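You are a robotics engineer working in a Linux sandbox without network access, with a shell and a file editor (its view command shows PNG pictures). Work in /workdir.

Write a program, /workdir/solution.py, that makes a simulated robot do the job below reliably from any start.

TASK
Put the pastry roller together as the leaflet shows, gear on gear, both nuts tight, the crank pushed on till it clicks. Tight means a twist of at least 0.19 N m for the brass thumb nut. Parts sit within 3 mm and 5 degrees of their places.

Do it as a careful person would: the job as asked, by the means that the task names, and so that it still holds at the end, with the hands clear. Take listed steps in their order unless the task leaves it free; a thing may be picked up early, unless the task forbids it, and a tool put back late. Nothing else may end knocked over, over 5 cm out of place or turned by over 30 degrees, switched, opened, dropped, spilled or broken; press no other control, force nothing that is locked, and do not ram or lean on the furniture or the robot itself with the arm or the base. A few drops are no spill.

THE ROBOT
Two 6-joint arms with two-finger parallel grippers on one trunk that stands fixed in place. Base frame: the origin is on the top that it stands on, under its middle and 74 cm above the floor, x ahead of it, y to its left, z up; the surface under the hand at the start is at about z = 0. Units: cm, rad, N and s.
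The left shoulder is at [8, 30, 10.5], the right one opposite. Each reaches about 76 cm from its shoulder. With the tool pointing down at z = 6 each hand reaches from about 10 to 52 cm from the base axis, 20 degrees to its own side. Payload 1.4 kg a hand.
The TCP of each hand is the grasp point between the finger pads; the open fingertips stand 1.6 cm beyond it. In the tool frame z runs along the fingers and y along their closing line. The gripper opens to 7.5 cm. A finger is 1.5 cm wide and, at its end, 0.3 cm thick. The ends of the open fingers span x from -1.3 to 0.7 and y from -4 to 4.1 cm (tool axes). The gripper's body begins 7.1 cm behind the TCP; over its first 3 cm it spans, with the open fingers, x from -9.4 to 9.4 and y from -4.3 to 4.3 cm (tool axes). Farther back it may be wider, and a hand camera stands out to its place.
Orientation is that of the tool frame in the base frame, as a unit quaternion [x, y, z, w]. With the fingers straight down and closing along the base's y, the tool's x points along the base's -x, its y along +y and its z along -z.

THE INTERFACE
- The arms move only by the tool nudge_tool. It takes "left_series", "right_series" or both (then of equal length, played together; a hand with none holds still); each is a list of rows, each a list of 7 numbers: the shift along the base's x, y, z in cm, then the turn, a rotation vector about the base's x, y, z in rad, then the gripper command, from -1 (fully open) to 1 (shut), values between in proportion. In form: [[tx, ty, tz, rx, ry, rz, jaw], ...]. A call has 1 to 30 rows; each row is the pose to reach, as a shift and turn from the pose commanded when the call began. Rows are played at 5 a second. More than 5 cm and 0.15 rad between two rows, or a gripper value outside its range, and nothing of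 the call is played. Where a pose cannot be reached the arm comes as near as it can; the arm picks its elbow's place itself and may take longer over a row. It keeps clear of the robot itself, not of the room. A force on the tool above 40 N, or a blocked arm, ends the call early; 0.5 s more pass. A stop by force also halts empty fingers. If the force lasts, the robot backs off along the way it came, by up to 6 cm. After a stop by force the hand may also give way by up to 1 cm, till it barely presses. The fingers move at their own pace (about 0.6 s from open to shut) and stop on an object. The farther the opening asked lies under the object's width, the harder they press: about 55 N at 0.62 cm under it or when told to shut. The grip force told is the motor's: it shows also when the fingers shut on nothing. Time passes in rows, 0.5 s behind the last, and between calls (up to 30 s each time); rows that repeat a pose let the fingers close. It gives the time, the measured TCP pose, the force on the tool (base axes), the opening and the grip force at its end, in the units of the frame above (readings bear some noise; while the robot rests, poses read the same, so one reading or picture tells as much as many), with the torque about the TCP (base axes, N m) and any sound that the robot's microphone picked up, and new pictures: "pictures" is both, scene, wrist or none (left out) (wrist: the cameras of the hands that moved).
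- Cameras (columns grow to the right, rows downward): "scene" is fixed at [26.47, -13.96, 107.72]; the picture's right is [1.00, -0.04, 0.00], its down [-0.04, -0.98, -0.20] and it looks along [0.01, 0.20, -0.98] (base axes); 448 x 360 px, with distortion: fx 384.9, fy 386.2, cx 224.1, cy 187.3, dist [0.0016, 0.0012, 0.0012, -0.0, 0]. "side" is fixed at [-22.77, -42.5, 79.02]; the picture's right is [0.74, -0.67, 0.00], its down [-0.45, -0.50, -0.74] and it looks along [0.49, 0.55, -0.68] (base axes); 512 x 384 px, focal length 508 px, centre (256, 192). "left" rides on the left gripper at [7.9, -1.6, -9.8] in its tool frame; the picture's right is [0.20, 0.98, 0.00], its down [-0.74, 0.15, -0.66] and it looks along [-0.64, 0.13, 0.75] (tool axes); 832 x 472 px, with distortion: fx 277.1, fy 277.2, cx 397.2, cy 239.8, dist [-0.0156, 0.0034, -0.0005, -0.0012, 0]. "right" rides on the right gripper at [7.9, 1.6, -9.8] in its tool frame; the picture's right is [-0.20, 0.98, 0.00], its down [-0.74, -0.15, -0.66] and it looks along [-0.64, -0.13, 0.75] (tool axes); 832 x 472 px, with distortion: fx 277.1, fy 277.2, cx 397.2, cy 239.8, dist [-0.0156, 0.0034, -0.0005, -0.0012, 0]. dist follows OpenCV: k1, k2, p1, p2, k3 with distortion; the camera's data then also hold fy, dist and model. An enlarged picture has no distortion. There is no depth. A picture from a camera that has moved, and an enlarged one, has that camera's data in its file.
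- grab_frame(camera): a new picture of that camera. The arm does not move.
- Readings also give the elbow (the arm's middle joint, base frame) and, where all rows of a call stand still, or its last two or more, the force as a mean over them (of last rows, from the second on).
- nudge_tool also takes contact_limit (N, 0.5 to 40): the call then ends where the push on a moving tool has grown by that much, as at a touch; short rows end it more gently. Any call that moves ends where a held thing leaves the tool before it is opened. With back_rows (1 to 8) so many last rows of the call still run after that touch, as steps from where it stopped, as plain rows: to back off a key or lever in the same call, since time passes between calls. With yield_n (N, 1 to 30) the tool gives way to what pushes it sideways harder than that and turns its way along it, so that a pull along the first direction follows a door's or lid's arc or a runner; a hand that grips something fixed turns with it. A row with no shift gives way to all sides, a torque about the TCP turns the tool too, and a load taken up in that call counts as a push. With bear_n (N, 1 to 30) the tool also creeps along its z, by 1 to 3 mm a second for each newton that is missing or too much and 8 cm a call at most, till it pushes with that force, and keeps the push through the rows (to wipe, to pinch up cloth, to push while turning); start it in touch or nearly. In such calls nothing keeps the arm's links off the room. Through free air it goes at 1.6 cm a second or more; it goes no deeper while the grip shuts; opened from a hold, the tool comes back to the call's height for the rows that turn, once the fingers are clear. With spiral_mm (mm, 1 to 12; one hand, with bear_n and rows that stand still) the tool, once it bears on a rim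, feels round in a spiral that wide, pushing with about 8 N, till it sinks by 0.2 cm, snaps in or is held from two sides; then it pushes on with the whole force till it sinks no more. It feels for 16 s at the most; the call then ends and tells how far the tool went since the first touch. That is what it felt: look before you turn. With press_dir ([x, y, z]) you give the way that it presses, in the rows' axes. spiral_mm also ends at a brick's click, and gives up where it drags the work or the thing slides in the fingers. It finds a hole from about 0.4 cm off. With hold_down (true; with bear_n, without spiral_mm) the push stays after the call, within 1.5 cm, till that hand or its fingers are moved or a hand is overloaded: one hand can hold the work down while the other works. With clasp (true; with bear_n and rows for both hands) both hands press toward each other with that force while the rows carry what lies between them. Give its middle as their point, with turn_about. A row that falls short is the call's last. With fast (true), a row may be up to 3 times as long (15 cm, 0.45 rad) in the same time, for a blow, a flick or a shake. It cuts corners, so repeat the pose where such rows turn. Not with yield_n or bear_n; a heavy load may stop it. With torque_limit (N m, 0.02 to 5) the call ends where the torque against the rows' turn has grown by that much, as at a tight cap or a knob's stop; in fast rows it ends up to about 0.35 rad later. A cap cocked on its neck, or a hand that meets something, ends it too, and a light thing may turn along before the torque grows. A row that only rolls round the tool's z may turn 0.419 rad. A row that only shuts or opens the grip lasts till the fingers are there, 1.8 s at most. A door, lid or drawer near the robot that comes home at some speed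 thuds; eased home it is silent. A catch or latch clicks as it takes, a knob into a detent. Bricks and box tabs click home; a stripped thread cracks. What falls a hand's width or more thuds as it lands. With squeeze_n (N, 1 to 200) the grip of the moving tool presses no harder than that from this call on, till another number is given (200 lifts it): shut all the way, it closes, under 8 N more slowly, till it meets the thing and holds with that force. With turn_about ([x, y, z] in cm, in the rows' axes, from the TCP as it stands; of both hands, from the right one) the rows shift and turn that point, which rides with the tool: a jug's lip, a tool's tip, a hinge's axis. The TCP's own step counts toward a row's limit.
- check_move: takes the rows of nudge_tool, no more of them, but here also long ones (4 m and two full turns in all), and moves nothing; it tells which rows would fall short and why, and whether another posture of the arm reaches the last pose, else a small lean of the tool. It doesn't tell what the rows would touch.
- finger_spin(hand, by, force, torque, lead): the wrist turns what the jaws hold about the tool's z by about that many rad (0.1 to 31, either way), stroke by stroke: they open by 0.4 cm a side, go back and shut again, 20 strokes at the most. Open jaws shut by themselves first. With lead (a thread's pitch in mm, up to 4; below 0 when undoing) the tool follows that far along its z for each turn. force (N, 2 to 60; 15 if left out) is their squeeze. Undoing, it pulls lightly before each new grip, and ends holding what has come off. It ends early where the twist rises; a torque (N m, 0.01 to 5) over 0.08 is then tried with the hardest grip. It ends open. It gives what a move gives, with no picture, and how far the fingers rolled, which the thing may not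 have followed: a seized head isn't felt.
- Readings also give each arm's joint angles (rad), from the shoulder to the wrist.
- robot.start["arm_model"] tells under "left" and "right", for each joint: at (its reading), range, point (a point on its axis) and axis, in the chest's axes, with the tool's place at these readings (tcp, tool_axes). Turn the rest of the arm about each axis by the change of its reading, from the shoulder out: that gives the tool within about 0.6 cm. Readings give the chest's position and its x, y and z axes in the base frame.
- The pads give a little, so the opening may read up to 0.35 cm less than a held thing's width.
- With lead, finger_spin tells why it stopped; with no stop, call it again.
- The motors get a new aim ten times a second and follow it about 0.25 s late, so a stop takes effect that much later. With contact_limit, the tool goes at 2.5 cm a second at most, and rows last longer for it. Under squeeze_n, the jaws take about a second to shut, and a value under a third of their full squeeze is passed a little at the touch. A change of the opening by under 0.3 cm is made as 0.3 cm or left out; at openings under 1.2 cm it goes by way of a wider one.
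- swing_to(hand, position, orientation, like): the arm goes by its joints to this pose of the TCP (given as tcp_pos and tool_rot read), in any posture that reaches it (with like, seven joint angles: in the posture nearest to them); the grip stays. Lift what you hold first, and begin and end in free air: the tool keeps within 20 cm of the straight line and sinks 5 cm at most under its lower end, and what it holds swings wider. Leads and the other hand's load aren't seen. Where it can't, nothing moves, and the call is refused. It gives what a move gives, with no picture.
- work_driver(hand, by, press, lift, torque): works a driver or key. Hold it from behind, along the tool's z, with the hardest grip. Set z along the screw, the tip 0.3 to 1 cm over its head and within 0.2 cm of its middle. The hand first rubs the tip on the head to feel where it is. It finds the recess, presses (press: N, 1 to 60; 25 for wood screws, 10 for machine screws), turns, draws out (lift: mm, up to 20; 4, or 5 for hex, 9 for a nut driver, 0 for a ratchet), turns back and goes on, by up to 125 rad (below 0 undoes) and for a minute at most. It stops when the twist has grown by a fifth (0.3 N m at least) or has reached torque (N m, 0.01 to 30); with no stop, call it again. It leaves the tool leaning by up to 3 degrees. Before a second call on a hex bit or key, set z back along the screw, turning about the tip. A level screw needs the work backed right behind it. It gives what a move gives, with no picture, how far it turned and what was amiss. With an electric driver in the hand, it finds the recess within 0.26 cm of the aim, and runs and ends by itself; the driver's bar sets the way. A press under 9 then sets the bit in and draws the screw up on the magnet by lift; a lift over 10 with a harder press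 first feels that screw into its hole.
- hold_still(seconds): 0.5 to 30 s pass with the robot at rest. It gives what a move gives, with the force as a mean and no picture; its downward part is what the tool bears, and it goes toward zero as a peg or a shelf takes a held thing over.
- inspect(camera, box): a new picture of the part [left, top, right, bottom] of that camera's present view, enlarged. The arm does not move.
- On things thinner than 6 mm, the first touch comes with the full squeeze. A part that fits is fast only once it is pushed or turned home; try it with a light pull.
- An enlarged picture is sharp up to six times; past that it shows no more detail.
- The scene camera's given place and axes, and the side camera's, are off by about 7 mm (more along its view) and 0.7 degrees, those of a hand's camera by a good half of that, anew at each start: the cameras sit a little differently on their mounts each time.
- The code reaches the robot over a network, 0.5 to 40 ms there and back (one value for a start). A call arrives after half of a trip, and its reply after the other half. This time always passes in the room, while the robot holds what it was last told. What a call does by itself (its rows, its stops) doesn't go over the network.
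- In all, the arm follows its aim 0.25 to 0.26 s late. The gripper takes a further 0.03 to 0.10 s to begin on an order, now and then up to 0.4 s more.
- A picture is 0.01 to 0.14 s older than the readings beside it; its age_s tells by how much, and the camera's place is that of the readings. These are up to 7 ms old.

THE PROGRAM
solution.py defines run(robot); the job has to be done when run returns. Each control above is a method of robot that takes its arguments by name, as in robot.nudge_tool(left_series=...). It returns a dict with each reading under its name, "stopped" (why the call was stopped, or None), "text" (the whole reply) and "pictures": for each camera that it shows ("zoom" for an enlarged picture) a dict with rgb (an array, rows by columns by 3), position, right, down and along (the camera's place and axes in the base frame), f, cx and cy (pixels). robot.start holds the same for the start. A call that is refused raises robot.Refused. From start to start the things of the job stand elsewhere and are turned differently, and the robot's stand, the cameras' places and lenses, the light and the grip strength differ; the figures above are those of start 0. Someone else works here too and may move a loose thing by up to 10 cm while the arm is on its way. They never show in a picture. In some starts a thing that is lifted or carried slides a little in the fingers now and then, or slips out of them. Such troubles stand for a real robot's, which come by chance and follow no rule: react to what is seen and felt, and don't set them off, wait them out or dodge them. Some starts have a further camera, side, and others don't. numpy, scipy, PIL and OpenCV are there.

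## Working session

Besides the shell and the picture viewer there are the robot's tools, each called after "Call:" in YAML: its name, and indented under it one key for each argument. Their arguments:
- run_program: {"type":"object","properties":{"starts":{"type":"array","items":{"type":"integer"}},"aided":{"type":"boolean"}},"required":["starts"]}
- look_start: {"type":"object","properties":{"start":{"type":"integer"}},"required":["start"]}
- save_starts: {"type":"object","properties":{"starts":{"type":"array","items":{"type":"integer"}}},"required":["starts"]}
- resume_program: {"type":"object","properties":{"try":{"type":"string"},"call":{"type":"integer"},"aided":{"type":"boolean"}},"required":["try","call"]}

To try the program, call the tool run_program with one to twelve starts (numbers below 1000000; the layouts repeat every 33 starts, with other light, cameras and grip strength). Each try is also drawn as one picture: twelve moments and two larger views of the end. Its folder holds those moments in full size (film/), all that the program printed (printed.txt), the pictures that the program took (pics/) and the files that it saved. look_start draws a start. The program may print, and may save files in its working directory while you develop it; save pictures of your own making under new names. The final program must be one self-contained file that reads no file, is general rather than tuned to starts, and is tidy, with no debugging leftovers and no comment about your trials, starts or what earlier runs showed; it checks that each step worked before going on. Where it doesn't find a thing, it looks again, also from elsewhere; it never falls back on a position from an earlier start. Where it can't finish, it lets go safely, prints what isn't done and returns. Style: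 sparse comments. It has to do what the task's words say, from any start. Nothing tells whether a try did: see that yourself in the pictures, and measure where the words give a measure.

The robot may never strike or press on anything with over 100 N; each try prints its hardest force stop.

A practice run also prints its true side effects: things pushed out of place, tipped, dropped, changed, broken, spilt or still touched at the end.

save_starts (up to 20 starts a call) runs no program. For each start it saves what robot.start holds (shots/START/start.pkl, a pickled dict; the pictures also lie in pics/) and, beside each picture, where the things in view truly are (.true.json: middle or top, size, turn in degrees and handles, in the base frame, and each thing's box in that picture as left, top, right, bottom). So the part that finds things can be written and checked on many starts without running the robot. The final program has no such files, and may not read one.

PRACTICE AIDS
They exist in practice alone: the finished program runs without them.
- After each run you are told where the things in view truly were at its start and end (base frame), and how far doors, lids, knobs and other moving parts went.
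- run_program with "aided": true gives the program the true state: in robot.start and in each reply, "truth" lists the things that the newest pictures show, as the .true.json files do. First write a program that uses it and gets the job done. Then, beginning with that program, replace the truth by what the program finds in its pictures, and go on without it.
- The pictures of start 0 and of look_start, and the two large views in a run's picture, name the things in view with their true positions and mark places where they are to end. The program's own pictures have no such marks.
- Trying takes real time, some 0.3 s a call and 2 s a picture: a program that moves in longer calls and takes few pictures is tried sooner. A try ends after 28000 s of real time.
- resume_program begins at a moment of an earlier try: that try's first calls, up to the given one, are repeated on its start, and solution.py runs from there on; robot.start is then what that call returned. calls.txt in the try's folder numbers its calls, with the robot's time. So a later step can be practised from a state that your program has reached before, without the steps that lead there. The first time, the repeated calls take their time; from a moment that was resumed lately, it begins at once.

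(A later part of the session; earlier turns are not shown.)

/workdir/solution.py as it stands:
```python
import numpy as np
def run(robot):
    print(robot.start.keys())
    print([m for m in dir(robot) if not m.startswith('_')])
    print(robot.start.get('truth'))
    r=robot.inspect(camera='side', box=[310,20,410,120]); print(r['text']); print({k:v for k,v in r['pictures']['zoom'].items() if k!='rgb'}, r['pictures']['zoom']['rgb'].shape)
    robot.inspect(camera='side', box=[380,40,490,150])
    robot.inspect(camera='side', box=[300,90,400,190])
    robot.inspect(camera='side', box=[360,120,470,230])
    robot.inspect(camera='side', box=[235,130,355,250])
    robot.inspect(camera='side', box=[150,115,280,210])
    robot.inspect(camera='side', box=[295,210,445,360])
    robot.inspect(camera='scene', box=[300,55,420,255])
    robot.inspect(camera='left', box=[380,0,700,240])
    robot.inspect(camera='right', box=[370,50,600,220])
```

Call:
run_program:
  starts: [0]
  aided: true

```text
start 0: the program ran to its end; ended at 0 s after 10 calls; force stops 0; side effects: none; picture: runs/004_start0/film.png
truly, at the start (base frame, cm): dough roller frame middle [37.4, 11.5, 7.8], turned -179.0 degrees; brass bearing middle [24.0, 43.4, 1.3], turned -90.0 degrees; brass bearing middle [30.8, 43.4, 1.3], turned -90.0 degrees; spacer block middle [24.0, 37.0, 2.3], turned -90.0 degrees; spacer block middle [30.8, 37.0, 2.3], turned -90.0 degrees; pressure block middle [24.0, 30.6, 1.1], turned -90.0 degrees; pressure block middle [30.8, 30.6, 1.1], turned -90.0 degrees; long-axle roller middle [30.3, -18.1, 2.3], turned 172.0 degrees; short-axle roller middle [23.5, -15.9, 2.3], turned 171.0 degrees; feed table middle [41.5, -14.1, 4.2], turned -98.0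 degrees; cheek cap middle [41.5, 43.6, 1.0], turned -90.0 degrees; cheek cap middle [41.5, 37.8, 1.0], turned -90.0 degrees; crank middle [38.8, -26.9, 1.5], turned -8.0 degrees; brass thumb nut middle [38.0, 31.0, 1.2], turned -90.0 degrees; brass thumb nut middle [44.5, 31.0, 1.2], turned -90.0 degrees; grey tray middle [34.5, 37.0, 0.6], turned -90.0 degrees
truly, at the end (base frame, cm): dough roller frame middle [37.4, 11.5, 7.8], turned -179.0 degrees; brass bearing middle [24.0, 43.4, 1.3], turned -90.0 degrees; brass bearing middle [30.8, 43.4, 1.3], turned -90.0 degrees; spacer block middle [24.0, 37.0, 2.3], turned -90.0 degrees; spacer block middle [30.8, 37.0, 2.3], turned -90.0 degrees; pressure block middle [24.0, 30.6, 1.1], turned -90.0 degrees; pressure block middle [30.8, 30.6, 1.1], turned -90.0 degrees; long-axle roller middle [30.3, -18.1, 2.3], turned 172.0 degrees; short-axle roller middle [23.5, -15.9, 2.3], turned 171.0 degrees; feed table middle [41.5, -14.1, 4.2], turned -98.0 degrees; cheek cap middle [41.5, 43.6, 1.0], turned -90.0 degrees; cheek cap middle [41.5, 37.8, 1.0], turned -90.0 degrees; crank middle [38.8, -26.9, 1.5], turned -8.0 degrees; brass thumb nut middle [38.0, 31.0, 1.2], turned -90.0 degrees; brass thumb nut middle [44.5, 31.0, 1.2], turned -90.0 degrees; grey tray middle [34.5, 37.0, 0.6], turned -90.0 degrees
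 position', 'chest axes', 'truth', 'pictures', 'arm_model'])
['Refused', 'start']
[{'name': 'dough roller frame', 'centre': [37.4, 11.5, 7.8], 'size': [21.0, 14.0, 15.6], 'yaw': -179.0, 'tilt': 0, 'foot_top_z': [0.0, 15.6]}, {'name': 'brass bearing', 'centre': [24.0, 43.4, 1.3], 'size': [2.7, 3.4, 1.8], 'yaw': -90.0, 'tilt': 0, 'foot_top_z': [0.4, 2.2]}, {'name': 'brass bearing', 'centre': [30.8, 43.4, 1.3], 'size': [2.7, 3.4, 1.8], 'yaw': -90.0, 'tilt': 0, 'foot_top_z': [0.4, 2.2]}, {'name': 'spacer block', 'centre': [24.0, 37.0, 2.3], 'size': [2.7, 3.4, 3.8], 'yaw': -90.0, 'tilt': 0, 'foot_top_z': [0.4, 4.2]}, {'name': 'spacer block', 'centre': [30.8, 37.0, 2.3], 'size': [2.7, 3.4, 3.8], 'yaw': -90.0, 'tilt': 0, 'foot_top_z': [0.4, 4.2]}, {'name': 'pressure block', 'centre': [24.0, 30.6, 1.1], 'size': [2.7, 3.4, 1.4], 'yaw': -90.0, 'tilt': 0, 'foot_top_z': [0.4, 1.9]}, {'name': 'pressure block', 'centre': [30.8, 30.6, 1.1], 'size': [2.7, 3.4, 1.4], 'yaw': -90.0, 'tilt': 0, 'foot_top_z': [0.4, 1.9]}, {'name': 'long-axle roller', 'centre': [30.3, -18.1, 2.3], 'size': [3.6, 3.6, 23.4], 'yaw': 172.0, 'tilt': 90, 'foot_top_z': [0.5, 4.1]}, {'name': 'short-axle roller', 'centre': [23.5, -15.9, 2.3], 'size': [3.6, 3.6, 21.0], 'yaw': 171.0, 'tilt': 90, 'foot_top_z': [0.4, 4.1]}, {'name': 'feed table', 'centre': [41.5, -14.1, 4.2], 'size': [12.0, 4.2, 7.5], 'yaw': -98.0, 'tilt': 0, 'foot_top_z': [0.4, 7.9]}, {'name': 'cheek cap', 'centre': [41.5, 43.6, 1.0], 'size': [1.8, 7.0, 1.1], 'yaw': -90.0, 'tilt': 0, 'foot_top_z': [0.4, 1.5]}, {'name': 'cheek cap', 'centre': [41.5, 37.8, 1.0], 'size': [1.8, 7.0, 1.1], 'yaw': -90.0, 'tilt': 0, 'foot_top_z': [0.4, 1.5]}, {'name': 'crank', 'centre': [38.8, -26.9, 1.5], 'size': [6.6, 2.2, 7.0], 'yaw': -8.0, 'tilt': 90, 'foot_top_z': [0.4, 2.6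]}, {'name': 'brass thumb nut', 'centre': [38.0, 31.0, 1.2], 'size': [2.6, 2.6, 1.6], 'yaw': -90.0, 'tilt': 0, 'foot_top_z': [0.4, 2.0]}, {'name': 'brass thumb nut', 'centre': [44.5, 31.0, 1.2], 'size': [2.6, 2.6, 1.6], 'yaw': -90.0, 'tilt': 0, 'foot_top_z': [0.4, 2.0]}, {'name': 'grey tray', 'centre': [34.5, 37.0, 0.6], 'size': [22.0, 30.0, 1.2], 'yaw': -90.0, 'tilt': 0, 'foot_top_z': [0.0, 1.2]}]
3.84 times; it has an f, cx and cy of its own
{'position': array([-22.77, -42.5 ,  79.02]), 'right': array([ 0.7445, -0.6677,  0.    ]), 'down': array([-0.4525, -0.5045, -0.7354]), 'along': array([ 0.491 ,  0.5474, -0.6777]), 'f': 1950.4, 'cx': -143.4, 'cy': 660.5, 'age_s': 0.092} (384, 512, 3)
```

```bash
cd /workdir; ls -R runs/004_start0 | head -60; cat runs/004_start0/calls.txt; cat > mont.py <<'E'
import sys, cv2, numpy as np
# usage: mont.py out cols width files...
out, cols, w = sys.argv[1], int(sys.argv[2]), int(sys.argv[3])
ims=[cv2.imread(f) for f in sys.argv[4:]]
ims=[cv2.resize(i,(w,int(i.shape[0]*w/i.shape[1])),interpolation=cv2.INTER_CUBIC if w>i.shape[1] else cv2.INTER_AREA) for i in ims]
h=max(i.shape[0] for i in ims)
ims=[np.vstack([i,np.zeros((h-i.shape[0],w,3),np.uint8)]) for i in ims]
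for i,f in zip(ims,sys.argv[4:]): cv2.putText(i,f.split('/')[-1][:-4],(4,14),0,0.45,(0,255,255),1)
while len(ims)%cols: ims.append(np.zeros_like(ims[0]))
cv2.imwrite(out,np.vstack([np.hstack(ims[k:k+cols]) for k in range(0,len(ims),cols)]))
E
python3 mont.py tmp/a.png 2 900 $(ls runs/004_start0/pics/*zoom*.png | head -4); python3 mont.py tmp/b.png 3 640 $(ls runs/004_start0/pics/*zoom*.png | tail -6)
```

```text
runs/004_start0:
calls.txt
film
film.png
pics
printed.txt
solution.py

runs/004_start0/film:
00_0s.png
01_0s.png
02_0s.png
03_0s.png
04_0s.png
05_0s.png
06_0s.png
07_0s.png
08_0s.png
09_0s.png
10_0s.png
11_0s.png

runs/004_start0/pics:
000_left.json
000_left.png
000_right.json
000_right.png
000_scene.json
000_scene.png
000_side.json
000_side.png
001_zoom.json
001_zoom.png
002_zoom.json
002_zoom.png
003_zoom.json
003_zoom.png
004_zoom.json
004_zoom.png
005_zoom.json
005_zoom.png
006_zoom.json
006_zoom.png
007_zoom.json
007_zoom.png
008_zoom.json
008_zoom.png
009_zoom.json
009_zoom.png
010_zoom.json
010_zoom.png
1 0.0 s inspect
2 0.0 s inspect
3 0.1 s inspect
4 0.1 s inspect
5 0.1 s inspect
6 0.1 s inspect
7 0.1 s inspect
8 0.1 s inspect
9 0.1 s inspect
10 0.1 s inspect
```

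View /workdir/tmp/a.png

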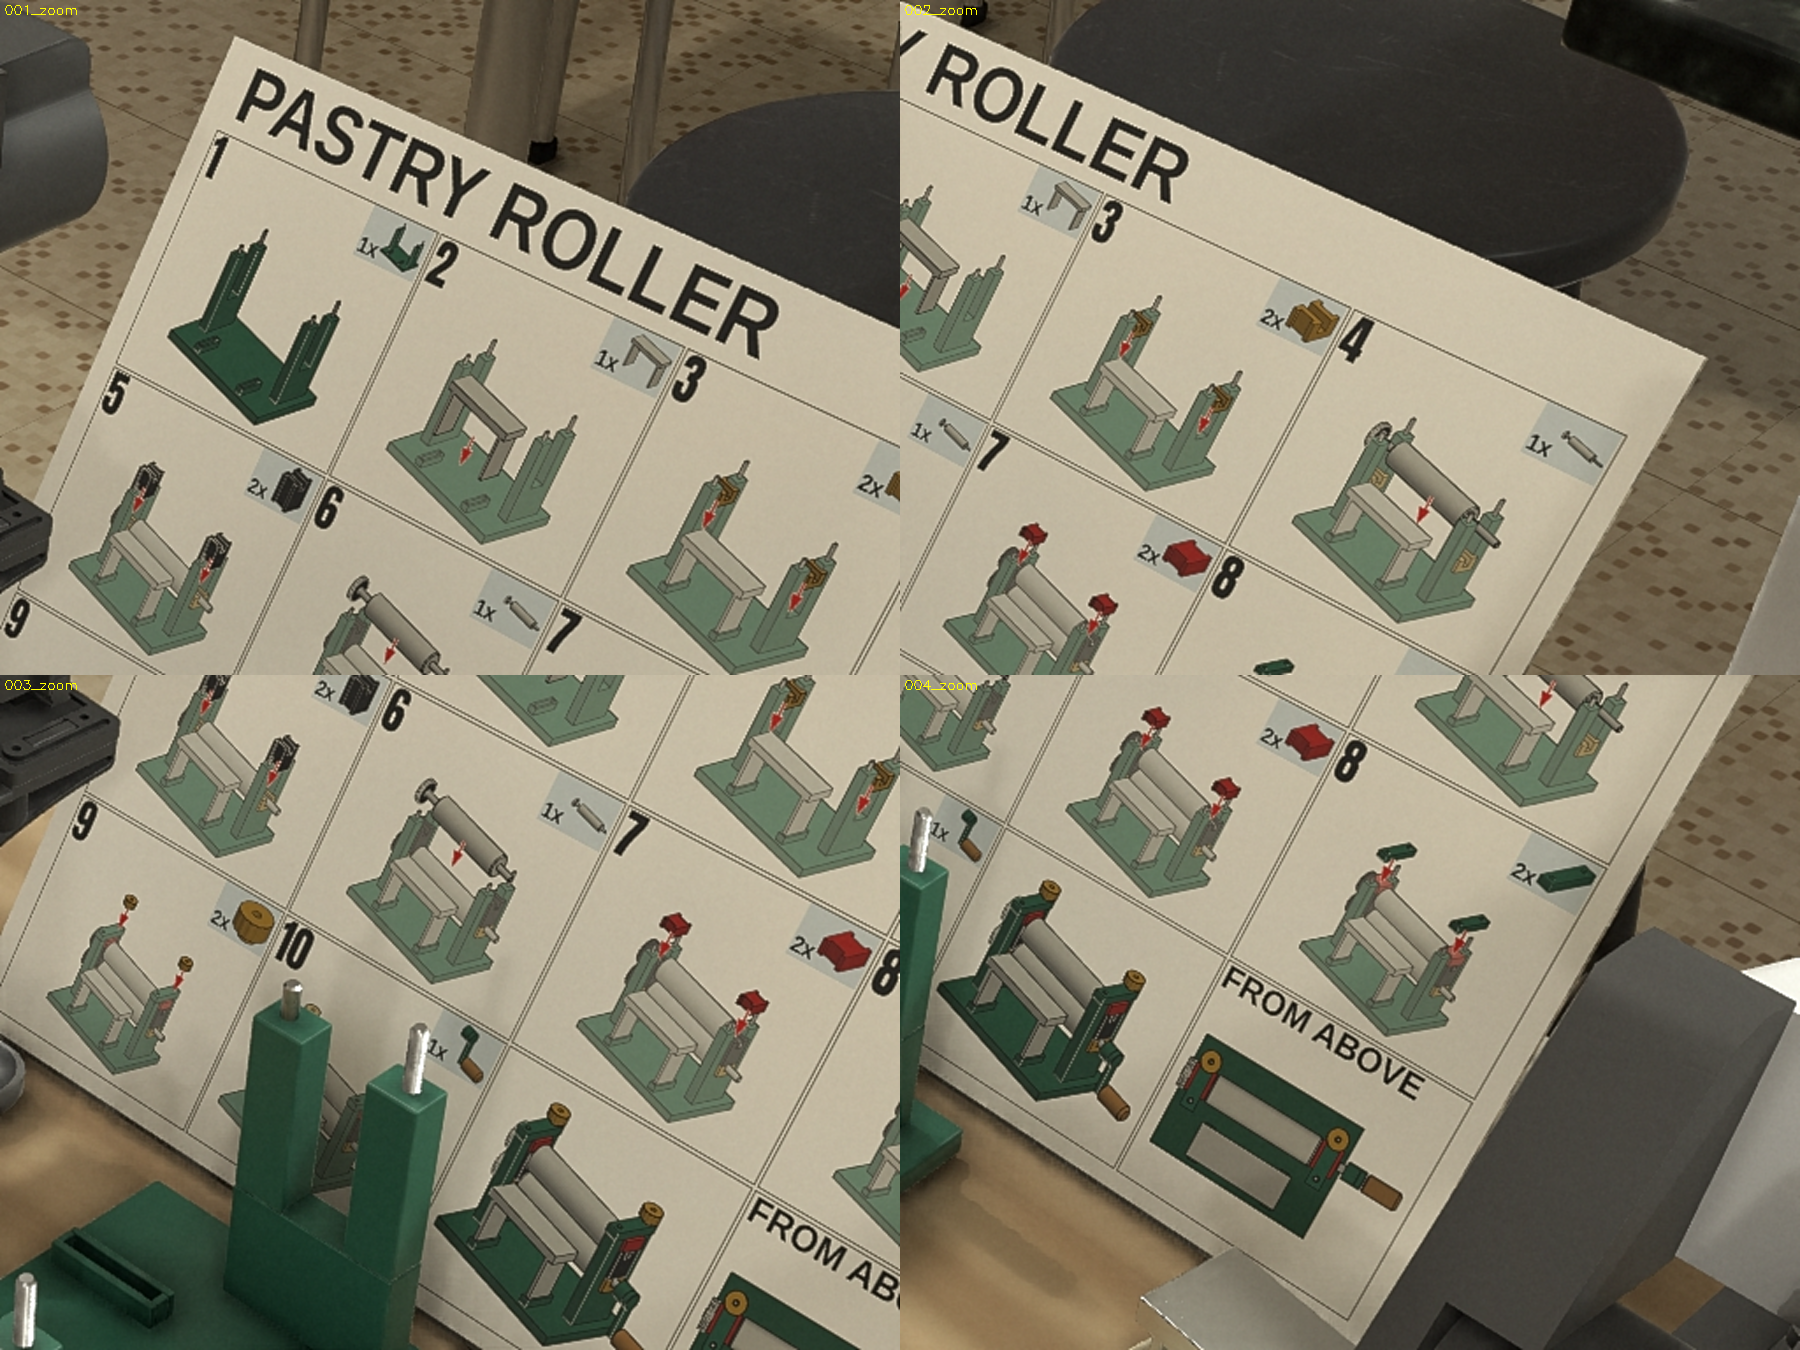

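View /workdir/tmp/b.png

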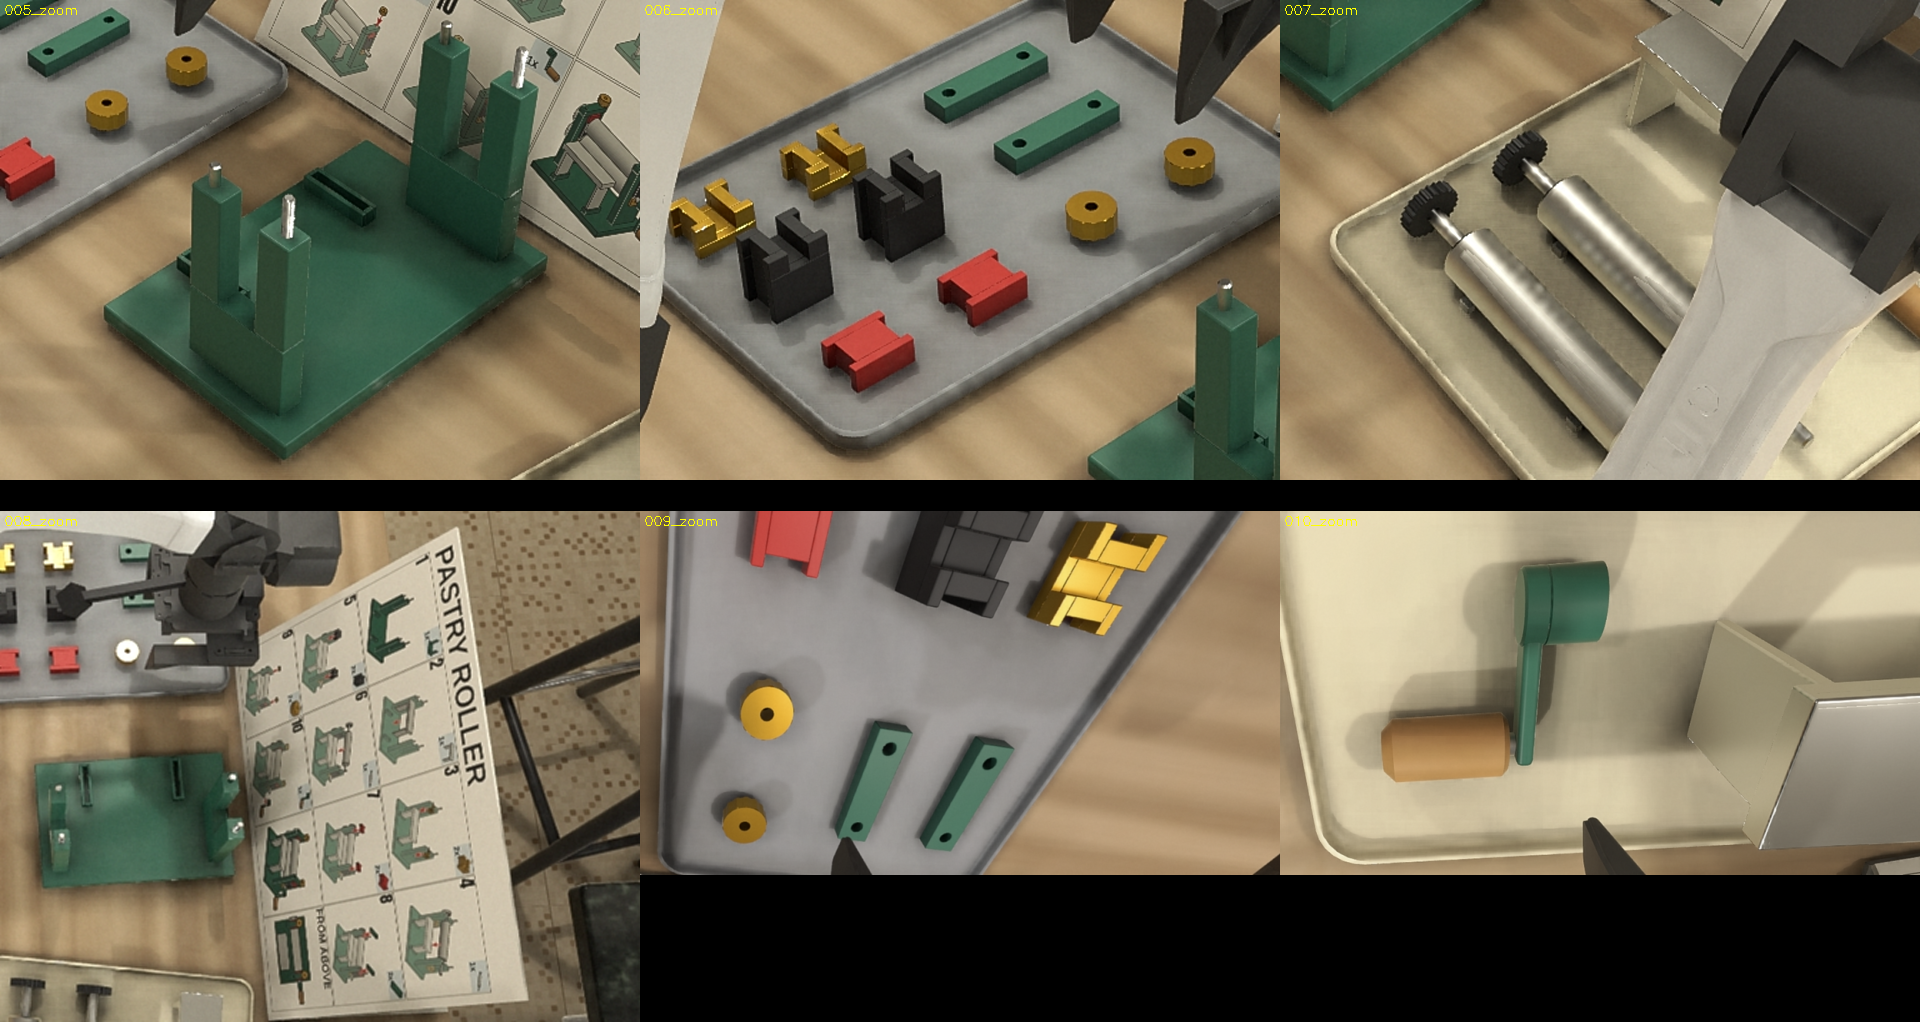

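```bash
cd /workdir; cat > kin.py <<'E'
import numpy as np
from scipy.spatial.transform import Rotation as Rot
def rot(v): return Rot.from_rotvec(v).as_matrix()
def pose(R=np.eye(3), p=(0,0,0)):
    T=np.eye(4); T[:3,:3]=R; T[:3,3]=p; return T
IDX=[0,1,3,4,5,6]
class Kin:
    def __init__(s, start, side):
        m=start['arm_model'][side]
        c=np.array(start['chest position'])
        s.q0=np.array(m['at'])[IDX]; s.lim=np.array(m['range'])[IDX]
        s.pt=np.array(m['point'])[IDX]+c; s.ax=np.array(m['axis'])[IDX]; s.ax/=np.linalg.norm(s.ax,axis=1)[:,None]
        u,_,v=np.linalg.svd(np.array(m['tool_axes']).T)
        s.T0=pose(u@v, np.array(m['tcp'])+c)
    def fk(s,q,jac=False):
        T=np.eye(4); A=[];P=[]
        for i in range(6):
            A.append(T[:3,:3]@s.ax[i]); P.append(T[:3,:3]@s.pt[i]+T[:3,3])
            R=rot(s.ax[i]*(q[i]-s.q0[i])); T=T@pose(R,s.pt[i]-R@s.pt[i])
        T=T@s.T0
        if not jac: return T
        A=np.array(A);P=np.array(P)
        return T,np.vstack([np.cross(A,T[:3,3]-P).T,A.T])
    def ik(s,T,q,w=15.):
        q=np.array(q,float)
        for i in range(60):
            C,J=s.fk(q,True)
            e=np.r_[T[:3,3]-C[:3,3], w*Rot.from_matrix(T[:3,:3]@C[:3,:3].T).as_rotvec()]
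            if np.linalg.norm(e)<1e-3: break
            J[3:]*=w
            d=np.linalg.solve(J.T@J+0.5*np.eye(6),J.T@e)
            d*=min(1,0.4/np.abs(d).max())
            q=np.clip(q+d,s.lim[:,0],s.lim[:,1])
        return q,np.linalg.norm(e)
E
python3 - <<'E'
import pickle,numpy as np
from kin import *
np.set_printoptions(precision=3,suppress=True,linewidth=200)
for st in (0,3,6,12):
  s=pickle.load(open(f'shots/{st}/start.pkl','rb'))
  for side in('left','right'):
    k=Kin(s,side)
    T,J=k.fk(np.array([0,0,np.pi/2,0,np.pi/2,0]),True)
    print(st,side,T[:3,3],T[:3,:3].ravel(),k.lim.ravel() if st==0 else '')
s=pickle.load(open(f'shots/0/start.pkl','rb'));k=Kin(s,'left')
D=np.diag([-1.,1,-1])
print('min outward tilt (deg) for r (cols) and z (rows)')
rs=range(10,66,4);print('   ',*[f'{r:4d}' for r in rs])
for z in (2,6,10,13,15,16,17,18,19,20,22,24,26,30):
    row=[]
    for r in rs:
        for t in range(-10,91,2):
            q,e=k.ik(pose(rot([0,-np.radians(t),0])@D,[6+r,30,z]),k.q0)
            if e<0.02: break
        row.append(t)
    print(f'{z:3d}',*[f'{r:4d}' for r in row])
E
```

```text
0 left [56.535 29.986 38.497] [-0.  0.  1. -0.  1. -0. -1. -0. -0.] [-2.583  3.019 -1.536  2.059  0.035  3.054 -1.536  1.536  0.035  3.107 -2.059  2.059]
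0 right [ 56.531 -30.011  38.508] [ 0. -0.  1. -0.  1.  0. -1. -0.  0.] [-2.583  3.019 -1.536  2.059  0.035  3.054 -1.536  1.536  0.035  3.107 -2.059  2.059]
3 left [56.549 29.996 38.491] [ 0. -0.  1.  0.  1.  0. -1.  0.  0.] 
3 right [ 56.544 -29.993  38.488] [-0. -0.  1. -0.  1.  0. -1. -0. -0.] 
6 left [56.541 29.994 38.523] [-0. -0.  1. -0.  1.  0. -1. -0. -0.] 
6 right [ 56.536 -30.004  38.51 ] [-0.  0.  1.  0.  1. -0. -1.  0. -0.] 
12 left [56.532 30.012 38.508] [-0. -0.  1.  0.  1.  0. -1.  0. -0.] 
12 right [ 56.53  -29.989  38.505] [ 0.  0.  1. -0.  1. -0. -1. -0.  0.] 
min outward tilt (deg) for r (cols) and z (rows)
      10   14   18   22   26   30   34   38   42   46   50   54   58   62
  2  -10  -10  -10  -10  -10  -10  -10  -10   -8    0    8   18   26   36
  6  -10  -10  -10  -10  -10  -10  -10  -10   -4    4   12   22   30   38
 10  -10  -10  -10  -10  -10  -10   -8   -4    2    8   16   26   34   42
 13  -10  -10  -10  -10  -10   -8   -4    2    6   12   20   28   36   46
 15    2   -6   -8   -8   -6   -4    0    4   10   16   22   32   40   48
 16    6   -2   -4   -4   -4    0    2    6   12   18   24   32   40   48
 17   12    2   -2   -2    0    2    4    8   12   18   26   34   42   50
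 18   16    6    2    0    2    4    6   10   14   20   28   36   42   50
 19   20   10    6    4    4    6    8   12   16   22   28   36   44   52
 20   22   14    8    6    6    8   10   14   18   24   30   38   46   54
 22   30   20   14   12   12   12   14   18   22   26   34   40   48   56
 24   34   26   20   18   16   16   18   22   24   30   36   44   52   58
 26   40   30   26   22   20   22   22   24   28   34   40   48   54   62
 30   48   40   34   32   30   30   30   32   36   42   48   54   60   68
```

```bash
cd /workdir; cat kin.py > ex.py; cat >> ex.py <<'E'
import pickle
np.set_printoptions(precision=3,suppress=True,linewidth=200)
D=np.diag([-1.,1,-1])
def tool(p,head=0,tilt=0,roll=0):
    return pose(rot([0,0,np.radians(head)])@rot([0,-np.radians(tilt),0])@D@rot([0,0,np.radians(roll)]),p)
class Ex:
    def __init__(s,robot):
        s.r=robot; s.last=robot.start; s.log=[]; s.kin={h:Kin(robot.start,h) for h in('left','right')} if 'arm_model' in robot.start else None
        s.jaw={'left':-1,'right':-1}; s.pics=[]
        s.cmd={h:s.meas(h) for h in s.jaw}
    def meas(s,h):
        return pose(Rot.from_quat(s.last[h+'_tool_rot']).as_matrix(),s.last[h+'_tcp_pos'])
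    def q(s,h): return np.array(s.last[h+'_joint angles'])[IDX]
    def rec(s,r,what):
        if 'left_tcp_pos' in r: s.last=r
        s.log.append((what,{k:v for k,v in r.items() if k!='pictures'},{h:c.copy() for h,c in s.cmd.items()}))
        return r
    def rows(s,h,Ts,jaw=None,**kw):
        if jaw is not None: s.jaw[h]=jaw
        C=s.cmd[h]
        rows=[list(map(float,np.r_[T[:3,3]-C[:3,3],Rot.from_matrix(T[:3,:3]@C[:3,:3].T).as_rotvec(),s.jaw[h]])) for T in Ts]
        r=s.r.nudge_tool(**{h+'_series':rows},**kw); s.cmd[h]=Ts[-1]
        if r['stopped']: print('STOP',r['stopped'])
        return s.rec(r,('nudge',h))
    def line(s,h,T,step=2.5,rs=0.1,hold=1,**kw):
        C=s.cmd[h]; d=T[:3,3]-C[:3,3]; w=Rot.from_matrix(T[:3,:3]@C[:3,:3].T).as_rotvec()
        n=int(max(1,np.ceil(np.linalg.norm(d)/step),np.ceil(np.linalg.norm(w)/rs)))
        Ts=[pose(rot(w*i/n)@C[:3,:3],C[:3,3]+d*i/n) for i in range(1,n+1)]+[T]*hold
        for i in range(0,len(Ts),28): r=s.rows(h,Ts[i:i+28],**kw)
        return r
    def joint(s,h,T):
        k=s.kin[h]; q0,_=k.ik(s.cmd[h],s.q(h)); q1,e=k.ik(T,k.q0*np.array([0,1,1,1,1,0]))
        if e>0.05: print('unreachable',e,q1); return
        n=int(np.ceil(max(np.abs(q1-q0).max()/0.06,np.abs(q1-q0).sum()/0.13)))+1
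        Ts=[k.fk(q0+(q1-q0)*i/n) for i in range(1,n+1)]+[T]
        for i in range(0,len(Ts),22): r=s.rows(h,Ts[i:i+22])
        return r
    def shot(s,cam,tag=''):
        r=s.r.grab_frame(camera=cam); p=r['pictures'][cam]
        s.pics.append(dict(p,cam=cam,tag=tag,zoom=False,state={k:v for k,v in s.last.items() if k not in('pictures','arm_model')},truth=r.get('truth'))); return p
    def zoom(s,cam,base,P,rad,tag=''):
        c=np.array([base['right'],base['down'],base['along']])@(np.array(P)-base['position'])
        u,v=base['f']*c[:2]/c[2]+[base['cx'],base['cy']]; m=base['f']*rad/c[2]
        H,W=base['rgb'].shape[:2]
        box=[max(0,u-m),max(0,v-m),min(W,u+m),min(H,v+m)]
        if box[2]-box[0]<10 or box[3]-box[1]<10: print('off picture',tag); return
        r=s.r.inspect(camera=cam,box=[int(b) for b in box]); p=r['pictures']['zoom']
        s.pics.append(dict(p,cam=cam,tag=tag,zoom=True,state={k:v for k,v in s.last.items() if k not in('pictures','arm_model')},truth=r.get('truth'))); return p
    def save(s):
        pickle.dump(dict(log=s.log,pics=s.pics,start={k:v for k,v in s.r.start.items() if k!='pictures'}),open('data.pkl','wb'))
    def show(s,h,tag=''):
        M=s.meas(h);C=s.cmd[h]
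        print(tag,h,'pos',M[:3,3],'err',M[:3,3]-C[:3,3],'rot',np.degrees(Rot.from_matrix(M[:3,:3]@C[:3,:3].T).as_rotvec()).round(2),'q',s.q(h),'F',s.last[h+'_force'],s.last[h+'_wrist_torque'],'open',s.last[h+'_opening'],s.last[h+'_finger_force'])
E
cp ex.py solution.py; cat >> solution.py <<'E'
def run(robot):
    e=Ex(robot)
    try:
        h='left'
        r=e.line(h,e.cmd[h]); e.show(h,'still'); print(r['text']); print(r.keys())
        print(robot.check_move(left_series=[[0,0,10,0,0,0,-1],[0,0,20,0,0,0,-1]])['text'])
        e.line(h,tool([36,30,20],0,20)); e.show(h)
        F=[37.4,11.5,7]
        for i,T in enumerate([tool([34,16,24],-25,25,0),tool([32,13,22],-35,15,-35),tool([34,22,22],-15,20,70),tool([38,12,23],-30,25,60),tool([33,6,23],-42,25,-90),tool([24,12,20],-45,10,-45),tool([38,12,28],-30,40,0)]):
            e.joint(h,T); e.show(h,i)
            p=e.shot(h,f'frame{i}'); e.zoom(h,p,F,11,f'frame{i}')
        e.joint(h,tool([30,32,20],0,15))
        for i,(T,ps) in enumerate([(tool([30,37,12],10,0,0),'bsp'),(tool([31,34,10],10,0,90),'bspn'),(tool([31,40,10],10,0,-70),'bspc'),(tool([41,35,8],10,0,0),'nc')]):
            e.joint(h,T); e.show(h,i)
            p=e.shot(h,f'parts{i}')
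            for c in ps:
                P,rad={'b':([30.8,43.4,1.3],3.5),'s':([30.8,37,2.3],4),'p':([30.8,30.6,1.1],3.5),'n':([38,31,1.2],3),'c':([41.5,37.8,1],5)}[c]
                e.zoom(h,p,P,rad,f'{c}{i}')
    finally: e.save()
E
```

```text
(no output)
```

Call:
run_program:
  starts: [0]

```text
start 0: the program ran to its end; ended at 58 s after 50 calls; force stops 0; side effects: none; picture: runs/005_start0/film.png
truly, at the start (base frame, cm): dough roller frame middle [37.4, 11.5, 7.8], turned -179.0 degrees; brass bearing middle [24.0, 43.4, 1.3], turned -90.0 degrees; brass bearing middle [30.8, 43.4, 1.3], turned -90.0 degrees; spacer block middle [24.0, 37.0, 2.3], turned -90.0 degrees; spacer block middle [30.8, 37.0, 2.3], turned -90.0 degrees; pressure block middle [24.0, 30.6, 1.1], turned -90.0 degrees; pressure block middle [30.8, 30.6, 1.1], turned -90.0 degrees; long-axle roller middle [30.3, -18.1, 2.3], turned 172.0 degrees; short-axle roller middle [23.5, -15.9, 2.3], turned 171.0 degrees; feed table middle [41.5, -14.1, 4.2], turned -98.0 degrees; cheek cap middle [41.5, 43.6, 1.0], turned -90.0 degrees; cheek cap middle [41.5, 37.8, 1.0], turned -90.0 degrees; crank middle [38.8, -26.9, 1.5], turned -8.0 degrees; brass thumb nut middle [38.0, 31.0, 1.2], turned -90.0 degrees; brass thumb nut middle [44.5, 31.0, 1.2], turned -90.0 degrees; grey tray middle [34.5, 37.0, 0.6], turned -90.0 degrees
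truly, at the end (base frame, cm): dough roller frame middle [37.4, 11.5, 7.8], turned -179.0 degrees; brass bearing middle [24.0, 43.4, 1.3], turned -90.0 degrees; brass bearing middle [30.8, 43.4, 1.3], turned -90.0 degrees; spacer block middle [24.0, 37.0, 2.3], turned -90.0 degrees; spacer block middle [30.8, 37.0, 2.3], turned -90.0 degrees; pressure block middle [24.0, 30.6, 1.1], turned -90.0 degrees; pressure block middle [30.8, 30.6, 1.1], turned -90.0 degrees; long-axle roller middle [30.3, -18.1, 2.3], turned 172.0 degrees; short-axle roller middle [23.5, -15.9, 2.3], turned 171.0 degrees; feed table middle [41.5, -14.1, 4.2], turned -98.0 degrees; cheek cap middle [41.5, 43.6, 1.0], turned -90.0 degrees; cheek cap middle [41.5, 37.8, 1.0], turned -90.0 degrees; crank middle [38.8, -26.9, 1.5], turned -8.0 degrees; brass thumb nut middle [38.0, 31.0, 1.2], turned -90.0 degrees; brass thumb nut middle [44.5, 31.0, 1.2], turned -90.0 degrees; grey tray middle [34.5, 37.0, 0.6], turned -90.0 degrees
orce', 'right_mean force', 'right_wrist_torque', 'right_opening', 'right_finger_force', 'right_joint angles', 'right_elbow', "left joints allow a turn about the tool's z of", 'chest position', 'chest axes', 'pictures'])
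left hand would fall short: row 1, 2 (row 1: joint 4 at its end (1 is at the shoulder); short by 6.4 cm and 0.0 rad; no clear posture reaches the last pose from here)
 left pos [36.18 29.91 20.01] err [ 0.18 -0.09  0.01] rot [-0.32  0.66 -0.17] q [-0.002  0.007  1.513  1.283  1.564 -0.002] F [3.6, -1.5, 2.0] [-0.04, 0.05, 0.01] open 7.49 0.1
0 left pos [33.96 16.11 23.89] err [-0.04  0.11 -0.11] rot [-0.26 -0.03 -0.02] q [0.461 0.005 1.37  1.328 1.578 0.024] F [-0.7, 1.0, -1.8] [-0.05, -0.04, -0.03] open 7.49 0.1
1 left pos [32.08 13.21 22.06] err [0.08 0.21 0.06] rot [ 0.21 -0.47  0.06] q [0.49  0.113 1.314 1.45  1.545 0.492] F [-1.0, 1.5, -1.0] [0.03, -0.02, -0.05] open 7.49 0.0
2 left pos [34.   21.78 21.93] err [ 0.   -0.22 -0.07] rot [-0.12  0.75 -0.04] q [ 0.449 -0.103  1.576  1.335  1.628 -1.044] F [0.8, -2.1, 0.8] [-0.03, 0.02, 0.04] open 7.49 0.1
3 left pos [37.79 12.46 22.88] err [-0.21  0.46 -0.12] rot [0.72 0.45 0.17] q [ 0.625  0.115  1.332  1.274  1.62  -0.955] F [-2.9, 2.7, -3.5] [0.07, 0.06, -0.03] open 7.49 0.1
4 left pos [33.01  5.9  22.82] err [ 0.01 -0.1  -0.18] rot [ 0.69  0.23 -0.4 ] q [0.581 0.026 1.468 1.225 1.511 1.424] F [3.6, -1.8, 1.1] [0.05, 0.01, 0.03] open 7.49 0.1
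5 left pos [24.38 11.74 20.01] err [ 0.38 -0.26  0.01] rot [-0.42 -0.01  0.55] q [ 0.66  -0.047  1.564  1.449  1.545  0.672] F [2.5, -1.3, 2.6] [-0.04, -0.04, 0.03] open 7.49 0.1
6 left pos [37.5  12.06 27.78] err [-0.5   0.06 -0.22] rot [0.07 1.05 0.08] q [ 0.513  0.019  1.283  1.157  1.559 -0.002] F [-0.2, -1.3, 0.3] [-0.01, 0.11, 0.05] open 7.49 0.0
0 left pos [30.09 36.75 12.49] err [ 0.09 -0.25  0.49] rot [ 0.05 -0.57 -0.24] q [-0.26   0.073  1.749  1.311  1.567 -0.089] F [1.3, -0.8, 2.0] [-0.05, 0.0, 0.03] open 7.49 0.0
1 left pos [30.93 34.18  9.98] err [-0.07  0.18 -0.02] rot [-0.14  0.72  0.8 ] q [ 0.003 -0.038  1.963  1.229  1.567 -1.377] F [3.7, 1.8, 1.0] [0.02, 0.03, 0.04] open 7.49 0.0
2 left pos [30.76 39.83  9.96] err [-0.24 -0.17 -0.04] rot [-0.06  0.25 -0.55] q [-0.504  0.086  1.838  1.222  1.573  0.881] F [-3.4, -1.9, -0.9] [0.03, 0.0, -0.05] open 7.49 0.1
3 left pos [40.68 35.12  8.2 ] err [-0.32  0.12  0.2 ] rot [-0.1  -0.12  0.91] q [-0.152  0.482  1.396  1.262  1.569  0.038] F [-4.4, -0.1, -0.1] [0.0, 0.01, 0.03] open 7.49 0.1
```

```bash
cd /workdir; d=$(ls -d runs/* | tail -1); echo $d; ls $d; cat $d/printed.txt; cat $d/calls.txt | tail -5
```

```text
runs/005_start0
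calls.txt
data.pkl
film
film.png
pics
printed.txt
solution.py
still left pos [39.59 29.47 11.23] err [0. 0. 0.] rot [0. 0. 0.] q [0.01  0.442 1.337 1.382 1.564 0.01 ] F [-0.2, -0.3, -0.9] [-0.03, 0.03, 0.0] open 7.49 0.1
time: 0.9
left_tcp_pos: [39.59, 29.47, 11.23]
left_tool_rot: [0.0, 1.0, -0.003, -0.01]
left_force: [-0.2, -0.3, -0.9]
left_mean force: [-0.11, -0.05, 0.14]
left_wrist_torque: [-0.03, 0.03, 0.0]
left_opening: 7.49
left_finger_force: 0.1
left_joint angles: [0.01, 0.442, 0.0, 1.337, 1.382, 1.564, 0.01]
left_elbow: [19.29, 29.87, 34.4]
right_tcp_pos: [39.59, -29.48, 11.9]
right_tool_rot: [0.0, 1.0, 0.004, -0.019]
right_force: [-0.5, -0.1, -0.1]
right_mean force: [-0.28, -0.07, 0.01]
right_wrist_torque: [0.0, 0.0, 0.01]
right_opening: 7.49
right_finger_force: 0.1
right_joint angles: [0.01, 0.461, 0.0, 1.288, 1.431, 1.564, 0.01]
right_elbow: [19.7, -29.91, 34.09]
left joints allow a turn about the tool's z of: [2.094, -2.094]
chest position: [0.01, -0.01, 10.5]
chest axes: [[1.0, 0.0, 0.0], [0.0, 1.0, 0.0], [0.0, 0.0, 1.0]]
dict_keys(['stopped', 'text', 'time', 'left_tcp_pos', 'left_tool_rot', 'left_force', 'left_mean force', 'left_wrist_torque', 'left_opening', 'left_finger_force', 'left_joint angles', 'left_elbow', 'right_tcp_pos', 'right_tool_rot', 'right_force', 'right_mean force', 'right_wrist_torque', 'right_opening', 'right_finger_force', 'right_joint angles', 'right_elbow', "left joints allow a turn about the tool's z of", 'chest position', 'chest axes', 'pictures'])
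left hand would fall short: row 1, 2 (row 1: joint 4 at its end (1 is at the shoulder); short by 6.4 cm and 0.0 rad; no clear posture reaches the last pose from here)
 left pos [36.18 29.91 20.01] err [ 0.18 -0.09  0.01] rot [-0.32  0.66 -0.17] q [-0.002  0.007  1.513  1.283  1.564 -0.002] F [3.6, -1.5, 2.0] [-0.04, 0.05, 0.01] open 7.49 0.1
0 left pos [33.96 16.11 23.89] err [-0.04  0.11 -0.11] rot [-0.26 -0.03 -0.02] q [0.461 0.005 1.37  1.328 1.578 0.024] F [-0.7, 1.0, -1.8] [-0.05, -0.04, -0.03] open 7.49 0.1
1 left pos [32.08 13.21 22.06] err [0.08 0.21 0.06] rot [ 0.21 -0.47  0.06] q [0.49  0.113 1.314 1.45  1.545 0.492] F [-1.0, 1.5, -1.0] [0.03, -0.02, -0.05] open 7.49 0.0
2 left pos [34.   21.78 21.93] err [ 0.   -0.22 -0.07] rot [-0.12  0.75 -0.04] q [ 0.449 -0.103  1.576  1.335  1.628 -1.044] F [0.8, -2.1, 0.8] [-0.03, 0.02, 0.04] open 7.49 0.1
3 left pos [37.79 12.46 22.88] err [-0.21  0.46 -0.12] rot [0.72 0.45 0.17] q [ 0.625  0.115  1.332  1.274  1.62  -0.955] F [-2.9, 2.7, -3.5] [0.07, 0.06, -0.03] open 7.49 0.1
4 left pos [33.01  5.9  22.82] err [ 0.01 -0.1  -0.18] rot [ 0.69  0.23 -0.4 ] q [0.581 0.026 1.468 1.225 1.511 1.424] F [3.6, -1.8, 1.1] [0.05, 0.01, 0.03] open 7.49 0.1
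5 left pos [24.38 11.74 20.01] err [ 0.38 -0.26  0.01] rot [-0.42 -0.01  0.55] q [ 0.66  -0.047  1.564  1.449  1.545  0.672] F [2.5, -1.3, 2.6] [-0.04, -0.04, 0.03] open 7.49 0.1
6 left pos [37.5  12.06 27.78] err [-0.5   0.06 -0.22] rot [0.07 1.05 0.08] q [ 0.513  0.019  1.283  1.157  1.559 -0.002] F [-0.2, -1.3, 0.3] [-0.01, 0.11, 0.05] open 7.49 0.0
0 left pos [30.09 36.75 12.49] err [ 0.09 -0.25  0.49] rot [ 0.05 -0.57 -0.24] q [-0.26   0.073  1.749  1.311  1.567 -0.089] F [1.3, -0.8, 2.0] [-0.05, 0.0, 0.03] open 7.49 0.0
1 left pos [30.93 34.18  9.98] err [-0.07  0.18 -0.02] rot [-0.14  0.72  0.8 ] q [ 0.003 -0.038  1.963  1.229  1.567 -1.377] F [3.7, 1.8, 1.0] [0.02, 0.03, 0.04] open 7.49 0.0
2 left pos [30.76 39.83  9.96] err [-0.24 -0.17 -0.04] rot [-0.06  0.25 -0.55] q [-0.504  0.086  1.838  1.222  1.573  0.881] F [-3.4, -1.9, -0.9] [0.03, 0.0, -0.05] open 7.49 0.1
3 left pos [40.68 35.12  8.2 ] err [-0.32  0.12  0.2 ] rot [-0.1  -0.12  0.91] q [-0.152  0.482  1.396  1.262  1.569  0.038] F [-4.4, -0.1, -0.1] [0.0, 0.01, 0.03] open 7.49 0.1
46 53.3 s inspect
47 57.6 s nudge_tool
48 57.6 s grab_frame
49 57.7 s inspect
50 57.7 s inspect
```

```bash
cd /workdir; d=runs/005_start0; ls $d/pics/*.png | wc -l; python3 mont.py tmp/a.png 2 832 $(ls $d/pics/*zoom*.png | head -7) $(ls $d/pics/*left*.png | sed -n 2p); python3 mont.py tmp/b.png 3 660 $(ls $d/pics/*zoom*.png | tail -n +8)
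```

```text
35
```

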